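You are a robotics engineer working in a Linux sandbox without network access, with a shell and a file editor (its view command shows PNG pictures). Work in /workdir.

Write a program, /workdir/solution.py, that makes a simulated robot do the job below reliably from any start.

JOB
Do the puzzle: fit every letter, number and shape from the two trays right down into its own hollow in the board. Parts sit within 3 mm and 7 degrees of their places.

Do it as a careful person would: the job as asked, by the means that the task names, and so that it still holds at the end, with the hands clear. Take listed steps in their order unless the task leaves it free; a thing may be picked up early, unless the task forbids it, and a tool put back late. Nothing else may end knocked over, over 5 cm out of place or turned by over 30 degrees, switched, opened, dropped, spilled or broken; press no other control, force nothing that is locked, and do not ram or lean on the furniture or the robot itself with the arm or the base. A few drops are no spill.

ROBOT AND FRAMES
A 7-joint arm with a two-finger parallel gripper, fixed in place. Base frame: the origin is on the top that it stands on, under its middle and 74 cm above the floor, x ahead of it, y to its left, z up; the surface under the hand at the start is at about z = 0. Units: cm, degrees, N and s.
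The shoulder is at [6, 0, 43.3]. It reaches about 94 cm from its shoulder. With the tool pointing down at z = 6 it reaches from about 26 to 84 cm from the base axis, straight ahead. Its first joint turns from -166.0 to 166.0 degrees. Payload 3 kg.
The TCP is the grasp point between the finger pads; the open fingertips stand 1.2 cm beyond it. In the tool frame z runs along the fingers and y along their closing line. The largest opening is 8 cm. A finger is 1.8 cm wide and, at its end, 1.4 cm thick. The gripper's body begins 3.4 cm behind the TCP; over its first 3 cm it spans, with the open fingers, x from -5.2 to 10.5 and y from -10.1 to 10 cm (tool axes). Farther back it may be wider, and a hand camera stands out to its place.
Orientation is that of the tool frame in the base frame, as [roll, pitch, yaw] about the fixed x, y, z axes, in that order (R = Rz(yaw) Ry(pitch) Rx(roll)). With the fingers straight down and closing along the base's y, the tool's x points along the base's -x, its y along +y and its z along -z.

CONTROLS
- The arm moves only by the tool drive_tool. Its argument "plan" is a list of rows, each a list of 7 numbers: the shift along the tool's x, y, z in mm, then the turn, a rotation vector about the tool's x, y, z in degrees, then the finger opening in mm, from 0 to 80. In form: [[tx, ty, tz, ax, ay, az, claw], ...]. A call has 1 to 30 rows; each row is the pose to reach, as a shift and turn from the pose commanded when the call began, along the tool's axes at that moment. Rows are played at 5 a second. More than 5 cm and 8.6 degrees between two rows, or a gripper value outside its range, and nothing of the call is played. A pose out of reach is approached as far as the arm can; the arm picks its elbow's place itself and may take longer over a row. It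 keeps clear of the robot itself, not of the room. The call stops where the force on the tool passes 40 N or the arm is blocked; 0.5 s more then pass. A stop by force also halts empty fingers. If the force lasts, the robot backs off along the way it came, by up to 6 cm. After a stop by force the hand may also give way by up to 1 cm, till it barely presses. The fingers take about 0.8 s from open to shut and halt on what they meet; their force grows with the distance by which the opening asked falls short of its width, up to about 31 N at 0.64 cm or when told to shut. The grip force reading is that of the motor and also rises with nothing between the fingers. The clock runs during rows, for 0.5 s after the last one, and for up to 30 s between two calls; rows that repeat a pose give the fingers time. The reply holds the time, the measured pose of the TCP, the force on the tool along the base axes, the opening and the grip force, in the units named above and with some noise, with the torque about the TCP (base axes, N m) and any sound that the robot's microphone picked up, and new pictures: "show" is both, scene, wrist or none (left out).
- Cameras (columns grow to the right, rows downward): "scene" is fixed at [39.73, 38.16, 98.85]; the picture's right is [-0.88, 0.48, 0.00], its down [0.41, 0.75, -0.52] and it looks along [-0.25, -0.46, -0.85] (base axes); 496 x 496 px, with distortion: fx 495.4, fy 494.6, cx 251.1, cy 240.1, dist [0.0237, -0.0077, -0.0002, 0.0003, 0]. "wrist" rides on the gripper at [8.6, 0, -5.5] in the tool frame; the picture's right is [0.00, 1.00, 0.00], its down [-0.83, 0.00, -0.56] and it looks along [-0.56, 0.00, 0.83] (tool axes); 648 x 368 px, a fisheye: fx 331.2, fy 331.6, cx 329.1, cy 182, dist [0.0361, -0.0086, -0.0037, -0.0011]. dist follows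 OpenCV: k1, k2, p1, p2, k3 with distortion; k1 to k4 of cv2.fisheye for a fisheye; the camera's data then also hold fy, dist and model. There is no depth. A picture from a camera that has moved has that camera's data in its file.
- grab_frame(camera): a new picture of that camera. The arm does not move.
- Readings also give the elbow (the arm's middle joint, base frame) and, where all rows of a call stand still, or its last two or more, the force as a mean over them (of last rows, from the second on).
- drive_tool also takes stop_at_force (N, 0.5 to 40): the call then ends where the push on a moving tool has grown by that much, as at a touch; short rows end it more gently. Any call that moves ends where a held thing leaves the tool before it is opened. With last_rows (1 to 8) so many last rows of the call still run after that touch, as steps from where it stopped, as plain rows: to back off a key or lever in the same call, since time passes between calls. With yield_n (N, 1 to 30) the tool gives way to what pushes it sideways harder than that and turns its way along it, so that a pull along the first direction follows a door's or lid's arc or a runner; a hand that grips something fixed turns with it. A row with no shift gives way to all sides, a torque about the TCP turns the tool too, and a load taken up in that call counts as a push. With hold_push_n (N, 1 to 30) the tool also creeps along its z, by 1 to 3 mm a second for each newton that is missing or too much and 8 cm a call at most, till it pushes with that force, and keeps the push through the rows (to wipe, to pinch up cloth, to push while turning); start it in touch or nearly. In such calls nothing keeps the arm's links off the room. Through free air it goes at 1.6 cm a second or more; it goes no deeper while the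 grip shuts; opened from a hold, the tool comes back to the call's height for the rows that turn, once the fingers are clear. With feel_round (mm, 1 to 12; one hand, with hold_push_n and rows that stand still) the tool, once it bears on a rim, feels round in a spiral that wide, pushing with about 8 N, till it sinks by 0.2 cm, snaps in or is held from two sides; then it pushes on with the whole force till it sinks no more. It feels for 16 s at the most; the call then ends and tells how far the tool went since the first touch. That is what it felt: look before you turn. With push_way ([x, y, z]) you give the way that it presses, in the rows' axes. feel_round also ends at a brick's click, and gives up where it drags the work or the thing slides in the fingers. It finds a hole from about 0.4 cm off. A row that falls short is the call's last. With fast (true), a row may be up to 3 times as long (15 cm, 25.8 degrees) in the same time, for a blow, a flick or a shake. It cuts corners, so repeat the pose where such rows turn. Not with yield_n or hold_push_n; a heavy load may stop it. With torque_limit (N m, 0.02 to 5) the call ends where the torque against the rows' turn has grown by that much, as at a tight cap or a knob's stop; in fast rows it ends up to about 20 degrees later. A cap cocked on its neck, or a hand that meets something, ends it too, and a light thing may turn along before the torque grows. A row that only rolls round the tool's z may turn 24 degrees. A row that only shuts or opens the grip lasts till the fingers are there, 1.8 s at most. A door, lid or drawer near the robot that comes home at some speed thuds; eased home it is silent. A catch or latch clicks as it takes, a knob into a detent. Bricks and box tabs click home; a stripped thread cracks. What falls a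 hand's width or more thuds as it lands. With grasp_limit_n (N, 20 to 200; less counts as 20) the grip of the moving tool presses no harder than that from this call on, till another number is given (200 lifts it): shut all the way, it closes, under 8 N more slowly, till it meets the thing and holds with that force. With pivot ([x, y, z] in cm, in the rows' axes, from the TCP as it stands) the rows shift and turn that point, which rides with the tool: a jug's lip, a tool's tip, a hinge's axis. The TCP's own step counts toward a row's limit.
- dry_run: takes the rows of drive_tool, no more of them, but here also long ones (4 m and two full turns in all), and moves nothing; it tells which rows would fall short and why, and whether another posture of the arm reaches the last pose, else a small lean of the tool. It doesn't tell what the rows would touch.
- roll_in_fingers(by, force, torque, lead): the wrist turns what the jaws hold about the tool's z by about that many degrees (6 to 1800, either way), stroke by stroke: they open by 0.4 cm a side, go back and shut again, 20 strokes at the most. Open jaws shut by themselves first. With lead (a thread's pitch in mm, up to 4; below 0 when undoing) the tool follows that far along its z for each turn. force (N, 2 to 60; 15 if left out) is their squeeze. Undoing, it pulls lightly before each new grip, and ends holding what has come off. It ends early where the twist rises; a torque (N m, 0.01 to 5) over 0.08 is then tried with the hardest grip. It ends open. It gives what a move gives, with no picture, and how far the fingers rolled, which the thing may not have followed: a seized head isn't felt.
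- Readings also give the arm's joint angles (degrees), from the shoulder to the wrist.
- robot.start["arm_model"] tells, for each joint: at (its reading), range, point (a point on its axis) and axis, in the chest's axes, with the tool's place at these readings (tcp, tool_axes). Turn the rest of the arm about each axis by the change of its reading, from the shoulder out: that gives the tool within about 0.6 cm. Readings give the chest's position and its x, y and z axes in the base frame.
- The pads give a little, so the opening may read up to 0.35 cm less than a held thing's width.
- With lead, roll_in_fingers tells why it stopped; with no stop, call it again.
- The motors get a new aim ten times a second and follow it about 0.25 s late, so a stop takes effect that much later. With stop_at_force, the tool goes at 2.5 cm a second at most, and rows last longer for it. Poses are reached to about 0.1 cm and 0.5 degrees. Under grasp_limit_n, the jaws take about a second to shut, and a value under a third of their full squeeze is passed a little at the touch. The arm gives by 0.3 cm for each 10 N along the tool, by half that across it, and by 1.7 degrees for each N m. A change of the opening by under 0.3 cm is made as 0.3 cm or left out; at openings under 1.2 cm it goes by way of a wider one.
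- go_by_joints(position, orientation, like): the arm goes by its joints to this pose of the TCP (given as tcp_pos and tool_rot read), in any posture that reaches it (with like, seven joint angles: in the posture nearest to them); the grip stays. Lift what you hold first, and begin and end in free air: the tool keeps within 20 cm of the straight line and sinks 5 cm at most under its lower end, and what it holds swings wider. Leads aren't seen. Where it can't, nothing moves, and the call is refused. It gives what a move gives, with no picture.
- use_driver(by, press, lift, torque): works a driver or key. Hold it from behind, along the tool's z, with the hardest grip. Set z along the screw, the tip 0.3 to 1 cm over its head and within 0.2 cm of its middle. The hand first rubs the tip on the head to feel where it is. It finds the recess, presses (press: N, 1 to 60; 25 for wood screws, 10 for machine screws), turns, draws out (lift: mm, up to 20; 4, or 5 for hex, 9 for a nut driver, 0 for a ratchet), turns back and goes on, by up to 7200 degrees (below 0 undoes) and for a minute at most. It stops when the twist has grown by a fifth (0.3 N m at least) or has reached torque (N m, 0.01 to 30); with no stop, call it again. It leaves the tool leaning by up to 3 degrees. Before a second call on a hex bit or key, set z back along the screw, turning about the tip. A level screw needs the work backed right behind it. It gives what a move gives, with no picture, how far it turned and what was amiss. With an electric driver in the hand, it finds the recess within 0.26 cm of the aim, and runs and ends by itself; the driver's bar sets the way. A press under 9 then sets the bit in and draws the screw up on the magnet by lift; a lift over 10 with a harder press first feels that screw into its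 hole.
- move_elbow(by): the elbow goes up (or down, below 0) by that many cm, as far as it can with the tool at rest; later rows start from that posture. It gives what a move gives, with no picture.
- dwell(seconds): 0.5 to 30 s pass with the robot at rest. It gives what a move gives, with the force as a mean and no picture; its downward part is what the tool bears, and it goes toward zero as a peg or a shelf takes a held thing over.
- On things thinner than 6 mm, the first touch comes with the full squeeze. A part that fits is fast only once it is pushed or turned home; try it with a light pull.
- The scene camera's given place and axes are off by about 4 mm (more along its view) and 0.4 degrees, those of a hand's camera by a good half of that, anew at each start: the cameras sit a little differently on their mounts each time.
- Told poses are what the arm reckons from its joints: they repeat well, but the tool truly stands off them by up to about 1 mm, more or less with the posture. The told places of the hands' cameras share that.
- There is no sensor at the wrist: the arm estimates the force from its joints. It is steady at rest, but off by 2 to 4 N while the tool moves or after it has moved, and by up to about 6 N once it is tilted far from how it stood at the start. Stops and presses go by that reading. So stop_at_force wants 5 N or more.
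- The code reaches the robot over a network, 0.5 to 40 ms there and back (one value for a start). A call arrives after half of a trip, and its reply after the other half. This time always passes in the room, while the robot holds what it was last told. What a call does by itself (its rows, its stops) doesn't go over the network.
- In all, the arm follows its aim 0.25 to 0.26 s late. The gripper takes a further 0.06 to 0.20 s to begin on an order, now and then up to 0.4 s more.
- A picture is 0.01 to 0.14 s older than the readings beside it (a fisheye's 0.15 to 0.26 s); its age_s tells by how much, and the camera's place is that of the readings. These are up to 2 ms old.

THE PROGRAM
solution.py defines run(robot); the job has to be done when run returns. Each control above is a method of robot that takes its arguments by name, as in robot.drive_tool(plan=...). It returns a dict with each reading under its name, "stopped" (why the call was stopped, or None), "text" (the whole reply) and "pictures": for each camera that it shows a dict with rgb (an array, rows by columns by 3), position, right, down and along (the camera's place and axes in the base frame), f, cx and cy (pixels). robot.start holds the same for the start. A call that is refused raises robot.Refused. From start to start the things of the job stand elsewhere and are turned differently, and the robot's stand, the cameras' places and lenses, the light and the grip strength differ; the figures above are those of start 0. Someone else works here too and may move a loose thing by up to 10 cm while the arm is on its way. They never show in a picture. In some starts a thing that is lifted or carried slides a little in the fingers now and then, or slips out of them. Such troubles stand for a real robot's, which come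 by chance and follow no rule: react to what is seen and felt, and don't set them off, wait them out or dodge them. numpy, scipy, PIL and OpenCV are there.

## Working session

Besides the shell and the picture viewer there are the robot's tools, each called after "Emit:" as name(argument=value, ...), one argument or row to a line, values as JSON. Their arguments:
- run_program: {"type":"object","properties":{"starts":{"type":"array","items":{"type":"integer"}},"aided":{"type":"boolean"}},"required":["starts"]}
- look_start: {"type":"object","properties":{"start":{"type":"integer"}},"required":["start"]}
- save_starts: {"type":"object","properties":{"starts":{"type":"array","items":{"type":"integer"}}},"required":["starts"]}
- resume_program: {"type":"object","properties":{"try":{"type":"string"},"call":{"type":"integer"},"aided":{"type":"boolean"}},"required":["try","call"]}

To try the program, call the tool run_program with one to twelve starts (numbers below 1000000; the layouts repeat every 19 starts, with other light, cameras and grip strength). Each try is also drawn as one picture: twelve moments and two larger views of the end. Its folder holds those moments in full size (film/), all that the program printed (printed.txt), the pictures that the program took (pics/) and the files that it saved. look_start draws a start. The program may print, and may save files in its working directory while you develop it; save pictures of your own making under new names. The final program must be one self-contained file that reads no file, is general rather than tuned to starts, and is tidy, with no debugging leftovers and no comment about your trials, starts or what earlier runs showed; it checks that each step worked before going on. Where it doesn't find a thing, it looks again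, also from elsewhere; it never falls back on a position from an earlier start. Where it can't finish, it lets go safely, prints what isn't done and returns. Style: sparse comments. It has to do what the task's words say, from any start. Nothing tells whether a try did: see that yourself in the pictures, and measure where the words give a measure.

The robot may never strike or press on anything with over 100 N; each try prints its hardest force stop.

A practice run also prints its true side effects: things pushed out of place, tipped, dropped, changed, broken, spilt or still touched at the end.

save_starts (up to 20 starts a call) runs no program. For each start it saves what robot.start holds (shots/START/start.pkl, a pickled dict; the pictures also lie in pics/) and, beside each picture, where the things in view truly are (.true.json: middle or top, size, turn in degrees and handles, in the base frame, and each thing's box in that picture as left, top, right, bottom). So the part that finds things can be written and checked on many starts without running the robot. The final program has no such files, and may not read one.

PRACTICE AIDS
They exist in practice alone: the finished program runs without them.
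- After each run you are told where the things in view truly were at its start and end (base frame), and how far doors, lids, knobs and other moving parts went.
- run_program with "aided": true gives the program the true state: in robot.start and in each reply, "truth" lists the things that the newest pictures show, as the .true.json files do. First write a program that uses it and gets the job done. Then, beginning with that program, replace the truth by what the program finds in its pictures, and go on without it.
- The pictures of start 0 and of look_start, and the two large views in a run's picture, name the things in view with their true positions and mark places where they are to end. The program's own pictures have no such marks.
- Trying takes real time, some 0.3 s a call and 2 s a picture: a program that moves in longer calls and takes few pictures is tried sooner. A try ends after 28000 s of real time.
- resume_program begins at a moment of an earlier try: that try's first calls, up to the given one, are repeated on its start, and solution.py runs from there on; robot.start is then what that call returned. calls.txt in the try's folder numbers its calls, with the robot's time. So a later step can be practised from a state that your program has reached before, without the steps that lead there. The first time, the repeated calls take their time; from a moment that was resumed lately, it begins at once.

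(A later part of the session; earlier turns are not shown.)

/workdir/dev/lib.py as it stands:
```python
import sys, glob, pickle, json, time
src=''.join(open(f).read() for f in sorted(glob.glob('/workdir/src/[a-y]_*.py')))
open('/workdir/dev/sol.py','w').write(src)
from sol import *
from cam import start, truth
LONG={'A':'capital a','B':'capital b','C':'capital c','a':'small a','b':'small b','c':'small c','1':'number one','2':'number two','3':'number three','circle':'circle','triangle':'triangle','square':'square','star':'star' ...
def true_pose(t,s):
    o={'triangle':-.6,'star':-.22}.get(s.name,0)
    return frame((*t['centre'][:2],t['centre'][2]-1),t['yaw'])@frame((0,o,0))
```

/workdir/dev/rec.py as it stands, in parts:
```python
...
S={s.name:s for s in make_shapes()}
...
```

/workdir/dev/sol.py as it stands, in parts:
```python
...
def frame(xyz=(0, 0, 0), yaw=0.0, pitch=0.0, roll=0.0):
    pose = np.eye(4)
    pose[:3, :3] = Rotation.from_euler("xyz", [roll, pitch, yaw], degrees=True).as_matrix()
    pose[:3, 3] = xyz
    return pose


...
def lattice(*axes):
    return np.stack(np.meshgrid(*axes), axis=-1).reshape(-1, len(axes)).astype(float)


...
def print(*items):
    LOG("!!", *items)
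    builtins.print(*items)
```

```bash
cd /workdir; grep -E "CHAOS|found|truth|plan|park|!!|over " runs/009_start21/log.txt | cut -c1-150 | head -150
```

```text
 21 plan 1 5.36 5.53 [113.93 38.00 0.00] False dry runs 1
 32 CHAOS stand 1 66.10 3.01
 38       truth number one piece [37.90 -31.70 1.50] 58.00 90
 41       truth number one piece [37.90 -31.70 1.50] 58.00 90
 41     over [0.57 2]
 44       truth number one piece [37.90 -31.70 1.50] 58.00 90
 47       truth number one piece [37.90 -31.70 1.50] 58.00 90
 47     over [0.26 2]
 47   found 1 [37.87 -31.62 1.48] 58.45 89.98 [0.99 2]
 48 plan 1 5.48 2.00 [-121.61 25.00 0.00] False dry runs 1
 50       truth number one piece [37.90 -31.70 1.50] 58.00 90
 55   park [36.58 -30.30 1.55] 59.51 90.13 [-120.00 25.20 0.00]
 67       truth number one piece [37.70 -30.40 1.50] 26.00 90
 70       truth number one piece [37.70 -30.40 1.50] 26.00 90
 70     over [0.57 2]
 73       truth number one piece [37.70 -30.40 1.50] 26.00 90
 76       truth number one piece [37.70 -30.40 1.50] 26.00 90
 76     over [0.29 2]
 76   found 1 [37.64 -30.33 1.47] 23.03 90.90 [1.00 2]
 77 plan 1 5.40 2.00 [26.64 24.99 0.10] False dry runs 1
 79       truth number one piece [37.70 -30.40 1.50] 26.00 90
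 84   park [37.26 -29.32 1.54] 31.80 89.63 [30.00 25.30 0.00]
 96       truth number one piece [38.30 -29.50 1.50] 4.00 90
 99       truth number one piece [38.30 -29.50 1.50] 4.00 90
 99     over [0.42 2]
102       truth number one piece [38.30 -29.50 1.50] 4.00 90
105       truth number one piece [38.30 -29.50 1.50] 4.00 90
105     over [0.28 2]
105   found 1 [38.20 -29.51 1.46] -0.50 91.24 [1.00 2]
106 plan 1 5.29 2.00 [4.47 11.99 0.03] False dry runs 1
108       truth number one piece [38.30 -29.50 1.50] 4.00 90
113   park [38.38 -28.81 1.54] -0.14 90.01 [-0.00 12.30 -0.00]
125       truth number one piece [38.90 -30.00 1.50] -36.00 90
128       truth number one piece [38.90 -30.00 1.50] -36.00 90
128     over [0.39 2]
131       truth number one piece [38.90 -30.00 1.50] -36.00 90
134       truth number one piece [38.90 -30.00 1.50] -36.00 90
134     over [0.37 2]
134   found 1 [38.76 -30.03 1.46] -38.56 90.86 [1.00 2]
135 plan 1 5.11 2.00 [-35.12 24.99 0.10] False dry runs 1
137       truth number one piece [38.90 -30.00 1.50] -36.00 90
142   park [37.27 -29.31 1.55] 30.14 89.95 [30.00 26.00 -0.00]
152 plan 2 2.82 5.64 [36.92 38.00 -0.00] False dry runs 1
155       truth number one piece [38.30 -29.50 1.50] 5.00 90
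162 CHAOS stand 2 74.82 4.36
168       truth number one piece [38.30 -29.50 1.50] 5.00 90
171       truth number one piece [38.30 -29.50 1.50] 5.00 90
171     over [0.24 2]
171   found 2 [38.94 48.00 1.44] -135.18 0.31 [0.98 2]
173 plan 2 0.73 5.40 [44.83 19.91 0.02] [86.34 20.00] dry runs 2
175       truth number one piece [38.30 -29.50 1.50] 5.00 90
181       truth number one piece [38.30 -29.50 1.50] 5.00 90
184       truth number one piece [38.30 -29.50 1.50] 5.00 90
184       truth number two piece [26.80 15.80 3.20] -94.00 1
186   hover [-0.03 0.01 0.82] [0.06 -0.19 0.19]
191       truth number one piece [38.30 -29.50 1.50] 5.00 90
194       truth number one piece [38.30 -29.50 1.50] 5.00 90
195 plan 3 4.95 5.27 [-27.09 45.02 -0.01] False dry runs 1
198       truth number one piece [38.30 -29.50 1.50] 5.00 90
206 CHAOS stand 3 81.72 6.05
212       truth number one piece [38.30 -29.50 1.50] 5.00 90
212       truth number three piece [30.80 -20.00 2.20] 30.00 90
215       truth number one piece [38.30 -29.50 1.50] 5.00 90
215       truth number three piece [30.80 -20.00 2.20] 30.00 90
215     over [0.81 2]
218       truth number one piece [38.30 -29.50 1.50] 5.00 90
218       truth number three piece [30.80 -20.00 2.20] 30.00 90
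221       truth number one piece [38.30 -29.50 1.50] 5.00 90
221       truth number three piece [30.80 -20.00 2.20] 30.00 90
221     over [0.75 2]
221   found 3 [30.73 -20.15 2.10] 76.05 90.97 [1.00 2]
222 plan 3 5.42 2.00 [31.18 24.99 0.11] False dry runs 1
224       truth number one piece [38.30 -29.50 1.50] 5.00 90
224       truth number three piece [30.80 -20.00 2.20] 30.00 90
230   park [32.03 -18.27 2.19] -32.30 89.97 [-30.00 25.20 0.00]
242       truth number one piece [38.30 -29.50 1.50] 5.00 90
245       truth number one piece [38.30 -29.50 1.50] 5.00 90
245     over [0.58 2]
245   found 3 [31.07 -19.95 1.46] -119.09 0.69 [0.89 2]
247 plan 3 1.18 3.49 [-17.09 29.31 -0.00] [8.41 30.00] dry runs 2
249       truth number one piece [38.30 -29.50 1.50] 5.00 90
255       truth number one piece [38.30 -29.50 1.50] 5.00 90
258       truth number one piece [38.30 -29.50 1.50] 5.00 90
258       truth number three piece [26.10 9.20 3.30] -94.00 1
260   hover [0.02 -0.03 0.81] [0.27 -0.11 -0.05]
265       truth number one piece [38.30 -29.50 1.50] 5.00 90
268       truth number one piece [38.30 -29.50 1.50] 5.00 90
269 plan star 1.85 3.27 [44.04 45.00 0.00] False dry runs 1
271       truth number one piece [38.30 -29.50 1.50] 5.00 90
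278 CHAOS stand star 84.90 7.39
284       truth number one piece [38.30 -29.50 1.50] 5.00 90
284       truth star piece [31.20 37.60 1.50] -14.00 180
287       truth number one piece [38.30 -29.50 1.50] 5.00 90
287       truth star piece [31.20 37.60 1.50] -14.00 180
287   found star [31.12 37.70 1.43] 21.74 0.05 [1.00 2]
289 plan star 0.81 3.27 [73.74 20.05 0.00] [-41.77 20.00] dry runs 2
291       truth number one piece [38.30 -29.50 1.50] 5.00 90
291       truth star piece [31.20 37.60 1.50] -14.00 180
298       truth number one piece [38.30 -29.50 1.50] 5.00 90
298       truth star piece [31.70 -7.60 5.40] -130.00 179
301       truth number one piece [38.30 -29.50 1.50] 5.00 90
301       truth star piece [28.40 -4.60 3.20] -130.00 179
303   hover [-0.01 0.03 0.81] [-0.13 0.15 0.41]
308       truth number one piece [38.30 -29.50 1.50] 5.00 90
308       truth star piece [28.30 -4.60 2.00] -130.00 180
311       truth number one piece [38.30 -29.50 1.50] 5.00 90
311       truth star piece [28.30 -4.60 2.00] -130.00 180
312 plan square 10.99 5.28 [-166.32 45.02 0.01] False dry runs 1
315       truth number one piece [38.30 -29.50 1.50] 5.00 90
315       truth star piece [28.30 -4.60 2.00] -130.00 180
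324 CHAOS stand square 81.70 5.90
330       truth number one piece [38.30 -29.50 1.50] 5.00 90
330       truth square piece [27.80 -16.80 1.50] 62.00 180
330       truth star piece [28.30 -4.60 2.00] -130.00 180
333       truth number one piece [38.30 -29.50 1.50] 5.00 90
333       truth square piece [27.80 -16.80 1.50] 62.00 180
333       truth star piece [28.30 -4.60 2.00] -130.00 180
333   found square [27.64 -16.75 1.43] 61.88 1.80 [1.00 2]
335 plan square 0.51 3.99 [-118.10 21.74 0.04] [-3.66 20.00] dry runs 2
337       truth number one piece [38.30 -29.50 1.50] 5.00 90
337       truth square piece [27.80 -16.80 1.50] 62.00 180
337       truth star piece [28.30 -4.60 2.00] -130.00 180
343       truth number one piece [38.30 -29.50 1.50] 5.00 90
343       truth square piece [33.50 1.70 5.50] 176.00 179
343       truth star piece [28.30 -4.60 2.00] -130.00 180
346       truth number one piece [38.30 -29.50 1.50] 5.00 90
346       truth square piece [29.10 2.00 3.30] 176.00 180
346       truth star piece [28.30 -4.60 2.00] -130.00 180
348   hover [-0.07 0.04 0.84] [0.27 0.18 0.02]
353       truth number one piece [38.30 -29.50 1.50] 5.00 90
353       truth square piece [29.20 2.00 2.00] 176.00 180
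353       truth star piece [28.30 -4.60 2.00] -130.00 180
356       truth number one piece [38.30 -29.50 1.50] 5.00 90
356       truth square piece [29.20 2.00 2.00] 176.00 180
356       truth star piece [28.30 -4.60 2.00] -130.00 180
357 plan a 8.24 4.28 [25.08 37.98 0.00] False dry runs 1
359       truth number one piece [38.30 -29.50 1.50] 5.00 90
359       truth square piece [29.20 2.00 2.00] 176.00 180
359       truth star piece [28.30 -4.60 2.00] -130.00 180
366 CHAOS stand a 74.91 5.53
372       truth small a piece [34.50 40.50 2.40] 27.00 90
372       truth number one piece [38.30 -29.50 1.50] 5.00 90
372       truth square piece [29.20 2.00 2.00] 176.00 180
372       truth star piece [28.30 -4.60 2.00] -130.00 180
375       truth small a piece [34.50 40.50 2.40] 27.00 90
375       truth number one piece [38.30 -29.50 1.50] 5.00 90
375       truth square piece [29.20 2.00 2.00] 176.00 180
375       truth star piece [28.30 -4.60 2.00] -130.00 180
378       truth small a piece [34.50 40.50 2.40] 27.00 90
378       truth number one piece [38.30 -29.50 1.50] 5.00 90
```

```bash
cd /workdir; grep -E "CHAOS|found|plan|park|!!|grip|SOUND" runs/009_start21/log.txt | cut -c1-120 | awk '$1>=357' | head -150
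```

```text
357 plan a 8.24 4.28 [25.08 37.98 0.00] False dry runs 1
362   grip -0.06 off [0.08 0.04 -0.04]
366 CHAOS stand a 74.91 5.53
381   found a [34.42 40.44 2.24] 52.99 89.74 [0.97 2]
382 plan a 5.32 2.00 [-4.02 25.00 -0.03] False dry runs 1
387   grip 0.00 off [-0.02 0.00 -0.07]
389   park [31.21 40.87 2.38] 65.46 90.25 [90.00 25.00 0.00]
404   found a [33.22 40.94 1.35] -177.10 3.14 [0.92 2]
406 plan a 0.63 3.68 [2.96 17.63 -0.11] [86.24 20.00] dry runs 2
411   grip -0.01 off [0.01 -0.04 0.03]
428 plan c 3.98 3.78 [71.81 45.00 -0.01] False dry runs 1
433   grip -0.05 off [-0.07 0.04 -0.02]
437 CHAOS stand c 79.10 4.40
452   found c [36.25 38.00 2.08] 78.69 89.67 [0.99 2]
453 plan c 5.60 2.00 [139.84 25.00 -0.04] False dry runs 1
458   grip 0.00 off [0.02 0.01 0.02]
460   park [31.21 40.88 2.13] -140.64 90.29 [90.00 24.70 -0.00]
481   found c [31.30 40.20 1.99] 95.46 89.74 [0.98 2]
482 plan c 5.47 2.00 [-19.96 25.00 0.03] False dry runs 1
487   grip 0.00 off [0.04 0.02 -0.10]
489   park [33.50 38.57 2.12] 131.80 89.85 [0.00 25.20 -0.00]
510   found c [33.61 40.09 2.04] 110.66 89.63 [0.99 2]
511 plan c 5.13 2.00 [35.66 25.00 0.04] False dry runs 1
516   grip 0.00 off [-0.01 0.00 -0.05]
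518   park [33.49 38.57 2.12] 166.18 89.94 [-0.00 24.90 0.00]
539   found c [33.67 38.69 2.06] -3.08 90.14 [0.99 2]
540 plan c 5.51 2.00 [-25.87 25.00 0.02] False dry runs 1
545   grip 0.00 off [-0.05 -0.01 -0.01]
547   park [31.21 40.87 2.12] 80.22 89.93 [90.00 24.80 0.00]
557 plan b 10.06 3.66 [105.89 45.04 0.01] False dry runs 1
563   grip -0.06 off [-0.00 -0.00 -0.06]
569 !! b: a pose was out of reach
571   park [30.40 -20.52 0.54] 163.88 1.10 [-30.00 44.00 -0.00]
585   found b [30.29 -20.54 1.37] 163.84 1.14 [0.95 2]
587 plan b 0.65 3.73 [-106.18 19.17 -0.05] [-3.66 20.00] dry runs 2
592   grip -0.03 off [0.05 -0.01 0.05]
609 plan triangle 2.11 4.36 [169.12 45.01 -0.00] False dry runs 1
615   grip -0.06 off [-0.04 -0.03 -0.00]
621 !! triangle: a pose was out of reach
623   park [33.46 40.92 0.53] 59.92 0.72 [60.00 44.00 0.00]
637   found triangle [33.43 40.84 1.18] 59.91 1.71 [0.97 2]
639 plan triangle 0.11 4.36 [59.97 21.10 0.10] [26.33 20.00] dry runs 2
644   grip -0.03 off [0.03 0.01 -0.00]
661 plan circle 1.40 4.38 [59.35 38.00 0.00] False dry runs 1
666   grip -0.10 off [-0.01 0.06 -0.08]
670 CHAOS stand circle 72.11 5.52
685   found circle [32.42 40.14 2.51] -4.02 60.76 [0.66 2]
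689 plan circle 1.97 4.38 [30.19 25.52 0.50] [-18.61 -35.00] dry runs 4
694   grip -0.10 off [0.02 0.01 -0.01]
697 !! circle: it needs another grip
699   park [39.28 -20.66 0.66] -144.58 4.29 [-30.00 -34.00 -0.00]
713   found circle [39.43 -20.52 1.25] -10.84 51.49 [0.67 2]
715 plan circle 1.80 4.38 [-6.95 -6.41 -0.02] [41.44 45.00] dry runs 2
719 plan circle 0.65 4.38 [-37.51 20.03 0.00] [-3.56 20.00] dry runs 2
724   grip -0.08 off [0.08 -0.03 -0.07]
741 plan A 9.51 4.32 [-137.25 38.01 0.00] False dry runs 1
747   grip -0.07 off [0.02 0.01 -0.01]
752 CHAOS stand A 77.94 6.15
767   found A [29.10 -19.88 1.80] 30.69 90.04 [0.97 2]
768 plan A 5.43 2.00 [30.59 25.00 0.00] False dry runs 1
773   grip -0.02 off [0.03 0.04 0.04]
775   park [32.65 -21.73 1.83] -119.79 90.02 [-120.00 24.70 0.00]
791   found A [31.04 -21.06 1.43] 171.20 0.74 [0.99 2]
793 plan A 0.55 4.32 [-76.81 20.00 -0.05] [18.34 20.00] dry runs 2
798   grip -0.10 off [-0.02 -0.03 0.01]
815 plan B 6.25 3.61 [134.28 44.91 -0.02] False dry runs 1
820   grip -0.06 off [-0.02 0.02 -0.06]
824 CHAOS stand B 73.00 3.38
833   found B [35.83 44.09 1.38] 150.80 3.74 [0.83 2]
835 plan B 1.86 3.71 [60.82 23.71 0.05] [176.25 20.00] dry runs 2
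840   grip -0.01 off [0.04 0.04 0.02]
858 plan C 2.86 5.17 [-3.55 38.01 -0.00] False dry runs 1
864   grip -0.09 off [0.02 -0.02 -0.03]
868 CHAOS stand C 74.77 4.21
883   found C [31.12 -29.43 2.48] -95.83 90.09 [1.00 2]
884 plan C 5.45 2.00 [27.61 25.00 -0.01] False dry runs 1
889   grip 0.00 off [0.02 -0.00 -0.02]
891   park [29.71 -22.24 2.59] -43.76 90.13 [-30.00 25.40 0.00]
912   found C [29.78 -23.22 2.48] -18.75 90.07 [1.00 2]
913 plan C 5.27 2.00 [6.44 25.00 -0.01] False dry runs 1
918   grip 0.00 off [0.04 0.05 -0.05]
920   park [29.69 -22.23 2.59] -48.75 90.12 [-30.00 25.10 0.00]
941   found C [28.82 -22.23 2.58] 51.77 89.85 [0.99 2]
942 plan C 5.25 2.00 [-94.60 25.00 0.02] False dry runs 1
947   grip 0.00 off [-0.03 0.02 -0.06]
949   park [29.70 -22.24 2.59] 83.30 89.76 [-30.00 25.10 0.00]
970   found C [29.71 -23.18 2.53] -62.89 89.96 [0.99 2]
971 plan C 5.29 2.00 [9.30 25.00 -0.00] False dry runs 1
976   grip 0.00 off [0.03 -0.03 -0.04]
978   park [31.34 -28.56 2.59] -72.84 89.60 [-30.00 25.40 0.00]
1005   found C [31.02 -27.82 2.50] -125.74 89.94 [0.99 2]
1018   found c [29.18 39.01 2.12] 154.41 90.03 [0.98 2]
1031   found 1 [38.18 -29.66 1.44] 2.68 90.64 [1.00 2]
1032 plan 1 5.29 2.00 [5.26 12.00 0.01] False dry runs 1
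1037   grip 0.00 off [0.02 -0.03 -0.05]
1039   park [33.15 -19.86 1.53] -89.85 89.94 [-90.00 12.40 0.00]
1060   found 1 [31.99 -20.35 1.57] -126.13 90.36 [0.99 2]
1061 plan 1 5.60 2.00 [-124.73 12.00 0.01] False dry runs 1
1066   grip 0.00 off [0.01 -0.04 0.08]
1068   park [33.15 -19.85 1.55] -89.73 89.99 [-90.00 12.10 0.00]
1089   found 1 [32.03 -20.20 1.59] -126.64 90.11 [1.00 2]
1090 plan 1 5.61 2.00 [-126.21 12.00 0.00] False dry runs 1
1095   grip 0.00 off [0.01 -0.02 0.06]
1097   park [33.15 -19.85 1.55] -89.99 90.03 [-90.00 12.10 0.00]
1118   found 1 [32.00 -20.17 1.55] -126.81 90.22 [1.00 2]
1119 plan 1 5.61 2.00 [-125.96 12.00 0.01] False dry runs 1
1124   grip 0.00 off [0.05 0.03 -0.01]
1126   park [33.16 -19.87 1.55] -89.75 89.88 [-90.00 12.10 0.00]
1147   found 1 [31.98 -20.11 1.47] -124.95 90.05 [1.00 2]
1148 plan 1 5.60 2.00 [-124.76 12.00 0.00] False dry runs 1
1153   grip 0.00 off [0.04 -0.03 0.03]
1155   park [33.15 -19.86 1.56] -90.17 90.04 [-90.00 11.40 0.00]
1166 plan c 5.62 2.00 [-33.12 25.00 -0.00] False dry runs 2
1172   grip 0.00 off [-0.01 0.00 -0.01]
1174   park [30.27 45.81 2.12] -170.74 89.69 [30.00 24.50 0.00]
1191   found c [27.79 47.26 1.28] 147.57 0.46 [0.99 2]
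1193 plan c 2.27 3.78 [-172.42 20.05 0.03] [-53.79 20.00] dry runs 2
1199   grip -0.03 off [-0.02 0.03 -0.02]
1217 plan C 5.44 2.00 [27.94 25.00 -0.01] False dry runs 1
1222   grip 0.00 off [-0.05 0.01 0.00]
1224   park [31.31 -28.54 2.59] 118.67 90.13 [-30.00 25.30 0.00]
1245   found C [32.07 -28.19 2.51] 145.30 89.93 [0.99 2]
1246 plan C 5.12 2.00 [-67.02 25.00 -0.01] False dry runs 1
1251   grip 0.00 off [0.03 -0.02 -0.08]
1253   park [31.33 -28.55 2.59] 175.12 89.98 [-30.00 25.10 0.00]
1274   found C [32.07 -28.27 2.52] 129.01 90.09 [0.99 2]
1275 plan C 5.13 2.00 [-68.56 25.00 -0.01] False dry runs 1
1280   grip 0.00 off [0.02 0.02 -0.04]
1282   park [29.72 -22.25 2.59] 132.52 89.92 [-30.00 25.20 0.00]
1303   found C [29.20 -23.34 2.48] 1.32 90.07 [0.78 2]
1304 plan C 5.12 2.00 [-29.63 25.00 0.01] False dry runs 1
1309   grip 0.00 off [-0.03 0.00 0.04]
1311   park [31.33 -28.55 2.59] -21.30 90.03 [-30.00 25.10 0.00]
1332   found C [31.22 -27.82 2.47] 39.66 90.09 [0.99 2]
1333 plan C 5.38 2.00 [16.97 25.00 0.01] False dry runs 1
1338   grip 0.00 off [-0.00 -0.01 -0.03]
1340   park [31.34 -28.55 2.59] -12.93 90.10 [-30.00 25.10 0.00]
1367   found C [30.99 -27.91 2.53] 55.17 89.80 [0.99 2]
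1379   found 1 [32.02 -20.11 1.51] -125.35 89.85 [1.00 2]
1380 plan 1 5.61 2.00 [-125.93 12.00 -0.00] False dry runs 1
1385   grip 0.00 off [0.04 0.01 0.01]
1387   park [33.15 -19.86 1.55] -90.74 90.16 [-90.00 12.00 0.00]
1408   found 1 [32.03 -20.15 1.51] -123.96 89.93 [1.00 2]
1409 plan 1 5.59 2.00 [-124.22 12.00 -0.00] False dry runs 1
1414   grip 0.00 off [0.08 0.01 -0.00]
1416   park [33.15 -19.85 1.53] -88.98 89.79 [-90.00 12.20 0.00]
1437   found 1 [31.90 -20.21 1.51] -123.98 89.62 [1.00 2]
1438 plan 1 5.60 2.00 [-125.51 12.00 -0.01] False dry runs 1
1443   grip 0.00 off [-0.00 -0.01 0.06]
1445   park [33.15 -19.85 1.53] -90.73 90.18 [-90.00 12.30 0.00]
```

```bash
cd /workdir/dev; python3 rec.py 009_start21 44 47 73 76; python3 rec.py 009_start21 d 48 66
```

```text
49 drive 15 75.1 [36.42, -34.16, 6.22] [-121.7   25.     0. ] F [1.4, 0.2, 2.3] w 8.0 0.1 
51 drive 3 76.5 [38.65, -30.26, 5.78] [-1.217e+02  2.500e+01 -1.000e-01] F [0.4, -0.4, 2.1] w 2.98 0.1 
52 drive 7 78.4 [38.73, -30.22, 2.77] [-1.217e+02  2.500e+01 -1.000e-01] F [0.1, -0.9, 1.2] w 2.98 0.1 
53 drive 3 79.8 [38.73, -30.22, 2.77] [-1.217e+02  2.500e+01 -1.000e-01] F [0.2, -0.9, 1.3] w 2.0 25.7 
54 drive 9 82.1 [36.26, -34.08, 6.27] [-121.5   25.2    0.4] F [-0.2, 1.4, 0.8] w 2.0 25.6 
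56 drive 4 83.5 [34.25, -32.32, 6.32] [-1.20e+02  2.52e+01 -1.00e-01] F [0.0, 1.6, 0.8] w 2.0 25.5 
57 drive 6 85.2 [36.52, -28.37, 5.85] [-1.20e+02  2.52e+01 -1.00e-01] F [-0.4, 0.5, 1.2] w 2.0 25.8 
58 drive 13 88.2 [36.54, -28.4, 2.78] [-1.20e+02  2.52e+01 -1.00e-01] F [0.9, -0.3, 2.4] w 2.0 25.9 stopped in row 12: the force on the tool changed by as much 
59 drive 3 90.0 [36.54, -28.39, 2.77] [-1.20e+02  2.52e+01 -1.00e-01] F [0.9, -0.3, 2.5] w 2.8 0.2 
60 drive 3 91.1 [36.59, -28.35, 3.9] [-1.20e+02  2.52e+01 -1.00e-01] F [1.0, 2.3, 0.4] w 2.8 0.0 
61 drive 3 92.6 [36.59, -28.35, 3.89] [-1.20e+02  2.52e+01 -1.00e-01] F [0.9, 2.3, 0.4] w 6.0 0.0 
62 drive 16 96.3 [41.03, -31.04, 4.5] [-120.    25.2   -0.2] F [1.2, 0.9, 0.0] w 6.0 0.0 
63 drive 5 97.8 [41.02, -31.01, 7.41] [-120.    25.2   -0.2] F [-0.2, 1.0, -0.2] w 6.0 0.1 
64 drive 3 99.0 [38.81, -34.93, 8.06] [-120.    25.2   -0.2] F [0.2, 1.6, -0.8] w 8.0 0.1 
66 drive 15 102.5 [40.2, -33.16, 14.2] [-43.9  24.8   0.1] F [0.5, 0.9, 0.8] w 8.0 0.0 
```

View /workdir/dev/t.png

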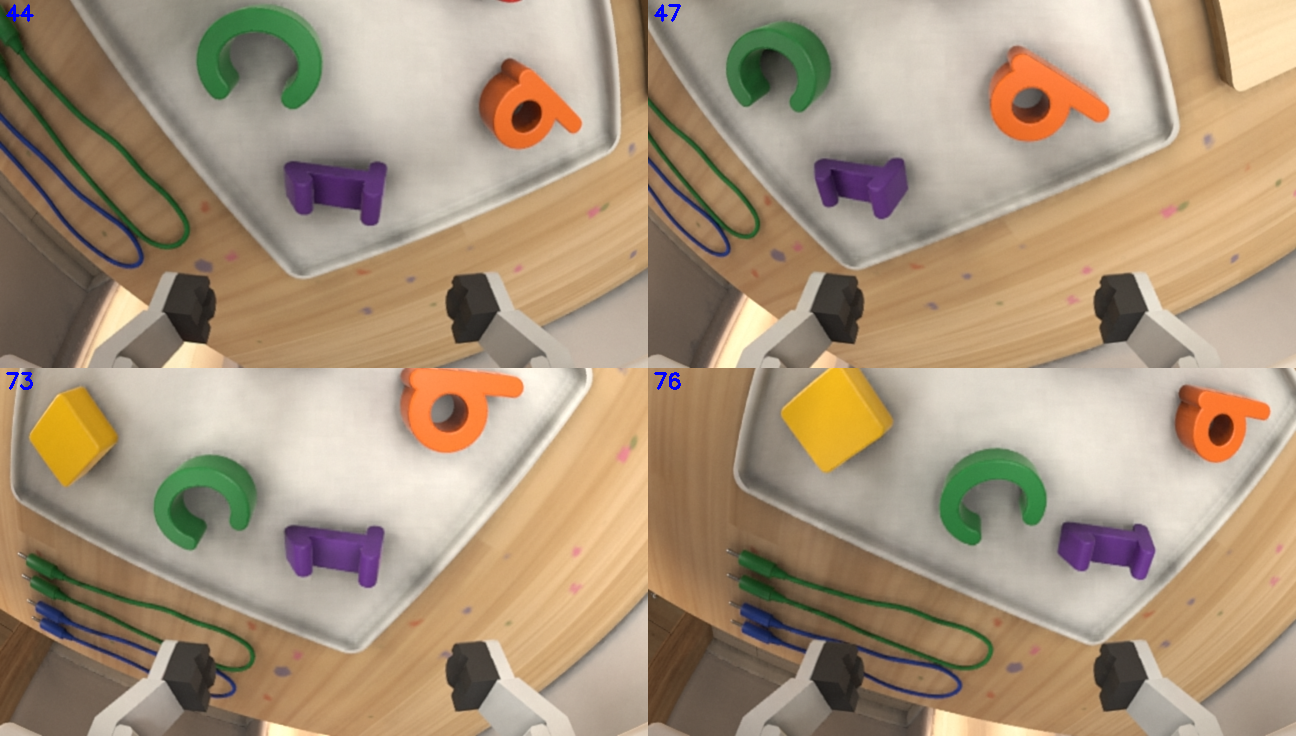

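```bash
cd /workdir/dev; cat > rests.py <<'EOF'
from rec import *
def rests(s):
    com=lattice(s.axis,s.axis)[(s.field<0).ravel()].mean(0)
    a=np.arange(0,360/s.turns,1.0)
    d=np.stack([np.cos(np.radians(a)),np.sin(np.radians(a))],1)
    h=((s.outline-com)@d.T).max(0)
    return [a[i] for i in range(len(a)) if all(h[i]<=h[(i+k)%len(a)] for k in range(-4,5))]
if __name__=='__main__':
  for n,s in S.items():
    print(n,'grips',[(g.angle,round(g.width,1)) for g in s.grips])
    for a in rests(s)[:8]:
        out=[]
        for off in (0,-5,5,-10,10):
            x,y=(s.outline@frame(yaw=a+off)[:2,:2]).T   # x = down
            A_,B_=x[y>y.max()-0.04],x[y<y.min()+0.04]
            gap=max(0,max(A_.min(),B_.min())-min(A_.max(),B_.max()))
            out.append(f'{off}:gap {gap:.1f} w{np.ptp(y):.1f} h({x.max()-A_.mean():.1f},{x.max()-B_.mean():.1f})')
        print('   down',a,'height',round(np.ptp(x),1),' | '.join(out[:1]+out[3:]))
EOF
python3 rests.py
```

```text
A grips [(68, np.float64(4.3)), (112, np.float64(4.3)), (160, np.float64(5.7)), (20, np.float64(5.7))]
   down 22.0 height 4.8 0:gap 0.0 w5.7 h(0.5,0.5) | -10:gap 0.6 w5.7 h(1.4,0.5) | 10:gap 0.5 w5.7 h(0.5,1.3)
   down 158.0 height 4.5 0:gap 0.0 w5.7 h(0.5,0.5) | -10:gap 0.5 w5.7 h(1.3,0.5) | 10:gap 0.6 w5.7 h(0.5,1.4)
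   down 270.0 height 5.6 0:gap 0.0 w4.6 h(0.5,0.5) | -10:gap 0.3 w4.5 h(1.1,0.5) | 10:gap 0.3 w4.5 h(0.5,1.1)
B grips [(0, np.float64(5.4)), (90, np.float64(3.7)), (158, np.float64(5.7)), (26, np.float64(5.7)), (122, np.float64(4.1)), (14, np.float64(5.7)), (146, np.float64(5.6)), (38, np.float64(5.7)), (78, np.float64(3.6)), (108, np.float64(4.0))]
   down 8.0 height 4.4 0:gap 0.5 w5.6 h(2.7,1.7) | -10:gap 0.0 w5.4 h(2.3,2.7) | 10:gap 0.0 w5.7 h(2.5,2.1)
   down 90.0 height 5.6 0:gap 0.0 w3.7 h(2.7,3.8) | -10:gap 2.3 w4.2 h(0.8,3.7) | 10:gap 2.5 w4.0 h(4.8,1.8)
   down 180.0 height 4.0 0:gap 0.0 w5.4 h(1.3,1.3) | -10:gap 0.2 w5.6 h(1.3,2.0) | 10:gap 0.4 w5.6 h(2.2,1.3)
   down 270.0 height 5.6 0:gap 0.0 w3.7 h(1.6,2.7) | -10:gap 2.3 w4.2 h(1.9,4.8) | 10:gap 2.5 w4.0 h(3.8,0.8)
C grips [(0, np.float64(5.4)), (12, np.float64(5.4)), (168, np.float64(5.4)), (24, np.float64(5.3)), (156, np.float64(5.3)), (142, np.float64(5.2)), (38, np.float64(5.2)), (50, np.float64(5.0)), (130, np.float64(5.0)), (62, np.float64(4.8)), (118, np.float64(4.8))]
   down 0.0 height 4.4 0:gap 0.0 w5.4 h(1.7,1.7) | -10:gap 0.0 w5.4 h(2.2,1.9) | 10:gap 0.0 w5.4 h(1.9,2.2)
   down 180.0 height 4.4 0:gap 0.0 w5.4 h(2.4,2.4) | -10:gap 0.0 w5.4 h(2.5,2.3) | 10:gap 0.0 w5.4 h(2.3,2.5)
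a grips [(90, np.float64(3.7)), (0, np.float64(3.7)), (134, np.float64(4.3)), (46, np.float64(4.3)), (166, np.float64(3.6)), (14, np.float64(3.6)), (148, np.float64(4.2)), (32, np.float64(4.2)), (118, np.float64(4.2)), (62, np.float64(4.2)), (106, np.float64(4.0)), (74, np.float64(4.0))]
   down 0.0 height 3.9 0:gap 0.0 w3.8 h(0.5,0.5) | -10:gap 0.6 w3.9 h(1.0,2.1) | 10:gap 0.6 w3.9 h(2.1,1.0)
   down 92.0 height 4.0 0:gap 0.0 w3.8 h(1.9,1.0) | -10:gap 0.6 w3.9 h(2.1,3.2) | 10:gap 0.6 w4.0 h(1.9,0.8)
   down 180.0 height 3.9 0:gap 0.0 w3.8 h(3.2,3.2) | -10:gap 0.6 w3.9 h(1.8,2.9) | 10:gap 0.6 w3.9 h(2.9,1.8)
   down 268.0 height 3.9 0:gap 0.0 w3.8 h(1.0,1.9) | -10:gap 0.6 w4.0 h(0.8,1.9) | 10:gap 0.6 w3.9 h(3.2,2.1)
b grips [(90, np.float64(3.7)), (0, np.float64(5.4)), (24, np.float64(5.7)), (136, np.float64(4.3)), (166, np.float64(3.7)), (124, np.float64(4.2)), (148, np.float64(4.2)), (12, np.float64(5.6)), (36, np.float64(5.6)), (112, np.float64(4.1))]
   down 48.0 height 4.7 0:gap 0.9 w5.4 h(0.5,1.8) | -10:gap 0.2 w5.6 h(1.1,1.8) | 10:gap 1.4 w5.1 h(0.6,2.4)
   down 180.0 height 3.9 0:gap 0.0 w5.4 h(1.4,0.5) | -10:gap 0.5 w5.3 h(1.3,0.5) | 10:gap 0.4 w5.6 h(2.1,1.3)
   down 270.0 height 5.6 0:gap 0.0 w3.7 h(1.9,2.7) | -10:gap 2.2 w4.2 h(2.1,4.8) | 10:gap 0.5 w3.9 h(1.8,0.8)
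c grips [(166, np.float64(3.8)), (14, np.float64(3.8)), (152, np.float64(3.8)), (28, np.float64(3.8)), (40, np.float64(3.8)), (140, np.float64(3.8)), (0, np.float64(3.8)), (86, np.float64(3.1)), (128, np.float64(3.7)), (52, np.float64(3.7)), (98, np.float64(3.0)), (116, np.float64(3.6)), (64, np.float64(3.6))]
   down 0.0 height 3.4 0:gap 0.0 w3.8 h(1.3,1.3) | -10:gap 0.0 w3.8 h(1.5,1.5) | 10:gap 0.0 w3.8 h(1.5,1.5)
   down 180.0 height 3.4 0:gap 0.0 w3.8 h(1.9,1.9) | -10:gap 0.0 w3.8 h(1.9,1.9) | 10:gap 0.0 w3.8 h(1.9,1.9)
1 grips [(0, np.float64(5.4)), (90, np.float64(2.1)), (132, np.float64(2.4)), (146, np.float64(2.3)), (38, np.float64(5.1)), (12, np.float64(5.5)), (168, np.float64(5.5))]
   down 14.0 height 3.8 0:gap 0.0 w5.5 h(0.5,0.6) | -10:gap 0.0 w5.5 h(1.3,0.7) | 10:gap 0.6 w5.5 h(0.5,1.3)
   down 180.0 height 3.1 0:gap 0.0 w5.4 h(1.6,1.6) | -10:gap 0.0 w5.5 h(1.2,1.4) | 10:gap 0.0 w5.5 h(2.6,2.4)
   down 270.0 height 5.5 0:gap 0.0 w3.2 h(0.5,2.0) | -10:gap 2.8 w3.7 h(0.9,4.0) | 10:gap 0.1 w3.1 h(0.5,0.9)
2 grips [(0, np.float64(5.4)), (24, np.float64(5.6)), (68, np.float64(3.5)), (156, np.float64(5.6)), (50, np.float64(3.5)), (80, np.float64(3.4)), (12, np.float64(5.6)), (168, np.float64(5.6)), (36, np.float64(5.5)), (144, np.float64(5.5)), (92, np.float64(3.4))]
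   down 1.0 height 4.1 0:gap 0.0 w5.4 h(1.7,1.6) | -10:gap 0.2 w5.6 h(2.3,3.0) | 10:gap 0.1 w5.6 h(1.7,1.1)
   down 178.0 height 3.9 0:gap 0.0 w5.4 h(1.0,1.7) | -10:gap 0.1 w5.6 h(1.1,1.7) | 10:gap 0.2 w5.5 h(3.0,2.2)
   down 270.0 height 5.6 0:gap 0.0 w3.6 h(0.5,0.5) | -10:gap 2.8 w4.0 h(0.9,4.1) | 10:gap 2.4 w4.0 h(3.8,0.9)
3 grips [(102, np.float64(3.5)), (178, np.float64(5.4)), (76, np.float64(3.3)), (114, np.float64(2.9)), (164, np.float64(5.3)), (10, np.float64(5.4)), (64, np.float64(3.0)), (22, np.float64(5.3)), (152, np.float64(5.2)), (34, np.float64(5.1)), (88, np.float64(3.4)), (140, np.float64(5.0))]
   down 3.0 height 3.9 0:gap 0.0 w5.4 h(1.7,1.8) | -10:gap 0.0 w5.4 h(2.0,1.8) | 10:gap 0.0 w5.4 h(1.8,2.1)
   down 178.0 height 3.7 0:gap 0.0 w5.4 h(1.6,1.6) | -10:gap 0.0 w5.4 h(2.0,1.7) | 10:gap 0.0 w5.4 h(1.7,1.9)
circle grips [(120, np.float64(4.4))]
   down 3.0 height 4.4 0:gap 0.0 w4.4 h(2.2,2.2) | -10:gap 0.0 w4.4 h(2.2,2.2) | 10:gap 0.0 w4.4 h(2.2,2.2)
   down 9.0 height 4.4 0:gap 0.0 w4.4 h(2.2,2.2) | -10:gap 0.0 w4.4 h(2.2,2.2) | 10:gap 0.0 w4.4 h(2.2,2.2)
triangle grips [(0, np.float64(4.4)), (90, np.float64(4.9))]
   down 30.0 height 4.7 0:gap 0.0 w4.9 h(0.4,0.4) | -10:gap 0.5 w4.8 h(1.1,0.4) | 10:gap 0.5 w4.8 h(0.4,1.1)
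square grips [(0, np.float64(4.0)), (138, np.float64(5.3))]
   down 0.0 height 4.5 0:gap 0.0 w4.0 h(2.0,2.0) | -10:gap 2.1 w4.5 h(1.0,3.5) | 10:gap 2.1 w4.5 h(3.5,1.0)
star grips [(124, np.float64(3.3))]
   down 54.0 height 4.9 0:gap 0.0 w4.9 h(2.8,2.8) | -10:gap 0.5 w4.9 h(3.4,2.7) | 10:gap 0.5 w4.9 h(2.6,3.4)
```

```bash
cd /workdir; awk '$1>=670 && $1<=720' runs/009_start21/log.txt | grep -v -E "truth (number|sq|star|small)" | cut -c1-140; awk '$1>=563 && $1<=571' runs/009_start21/log.txt | grep -v truth; cd dev;  python3 rec.py 009_start21 d 564 570; python3 rec.py 009_start21 676 679 682 685 710 713
```

```text
670 CHAOS stand circle 72.11 5.52
676       truth circle piece [32.20 40.10 2.90] -41.00 116
679       truth circle piece [32.20 40.10 2.90] -41.00 116
679     search 0 [31.96 39.95 3.00] [1.00 2] [[31.29 39.57 2.18] 63.73]
682       truth circle piece [32.20 40.10 2.90] -41.00 116
685       truth circle piece [32.20 40.10 2.90] -41.00 116
685     search 60 [32.48 40.21 2.62] [0.66 2] [[31.68 39.67 2.02] 60.76]
685     search 60 [32.04 40.06 2.62] [0.63 2] [[31.30 39.69 2.54] 58.01]
685   found circle [32.42 40.14 2.51] -4.02 60.76 [0.66 2]
686    dry: would fall short: row 8, 9 (row 8: joint 5 at its end (1 is at the shoulder); short by 3.4 cm and 0.0 degrees; no clear posture 
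687    dry: would fall short: row 8, 9 (row 8: joint 5 at its end (1 is at the shoulder); short by 2.9 cm and 0.0 degrees; no clear posture 
689 plan circle 1.97 4.38 [30.19 25.52 0.50] [-18.61 -35.00] dry runs 4
691       truth circle piece [32.20 40.10 2.90] -41.00 116
691   confirm [-0.25 -0.12 0.39] 0.29 [0.43 3]
691   seen [31.43 39.55 2.41] -3.78 60.48 moved [-0.25 -0.12 0.39]
694   grip -0.10 off [0.02 0.01 -0.01]
697       truth circle piece [41.20 0.00 5.50] -74.00 176
697   held [0.07 -0.06 -0.07] [-2.03 2.91 5.35] [0.98 1]
697   board [0.13 -0.17 -0.01] 0.05 [0.99 74]
697 !! circle: it needs another grip
699   park [39.28 -20.66 0.66] -144.58 4.29 [-30.00 -34.00 -0.00]
710       truth circle piece [39.50 -20.60 1.50] -86.00 180
713       truth circle piece [39.50 -20.60 1.50] -86.00 180
713     search 0 [39.26 -20.51 3.00] [0.51 2] [[39.04 -20.44 0.48] 30.55]
713     search 0 [39.42 -20.66 3.00] [0.49 2] [[39.05 -20.44 0.47] 29.92]
713     search 60 [39.26 -20.51 3.00] [0.67 2] [[40.21 -20.58 0.63] 51.49]
713     search 60 [39.42 -20.66 3.00] [0.68 2] [[40.21 -20.57 0.62] 51.37]
713   found circle [39.43 -20.52 1.25] -10.84 51.49 [0.67 2]
715 plan circle 1.80 4.38 [-6.95 -6.41 -0.02] [41.44 45.00] dry runs 2
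717       truth circle piece [39.50 -20.60 1.50] -86.00 180
717   confirm [-0.07 -0.09 0.18] 3.65 [0.24 3]
717     blob 1 [38.46 -29.68 1.50] 2.25 [0.38 1]
717     blob circle [39.38 -20.59 1.50] 1.24 [0.95 1]
717   seen [39.41 -20.59 0.45] -7.51 0.03 moved [-0.80 -0.01 -0.18]
719 plan circle 0.65 4.38 [-37.51 20.03 0.00] [-3.56 20.00] dry runs 2
563   grip -0.06 off [-0.00 -0.00 -0.06]
565    dry: would fall short: row 7, 8, 9, 10 (row 7: joint 6 at its end (1 is at the shoulder); short by 0.8 cm and 24.0 degrees; another pos
569 !! b: a pose was out of reach
571   park [30.40 -20.52 0.54] 163.88 1.10 [-30.00 44.00 -0.00]
564 drive 9 844.1 [37.63, -17.33, 6.31] [105.7  45.1   0.5] F [1.0, -0.5, -2.5] w 3.6 25.1 
567 drive 20 849.1 [34.22, -20.97, 7.2] [-6.3 -4.8 -0.2] F [0.1, 0.9, -1.5] w 3.6 25.1 
568 drive 11 850.9 [33.65, -21.73, 7.34] [-31.4 -15.2  -0.4] F [-1.6, 0.6, -1.0] w 3.6 24.9 
569 drive 4 851.6 [33.64, -21.84, 7.31] [-31.9 -15.1  -0.4] F [-1.7, 1.4, -1.9] w 3.6 24.8 
570 drive 1 852.3 [33.64, -21.83, 7.31] [-31.9 -15.1  -0.4] F [-1.6, 1.4, -2.0] w 3.6 25.2 
```

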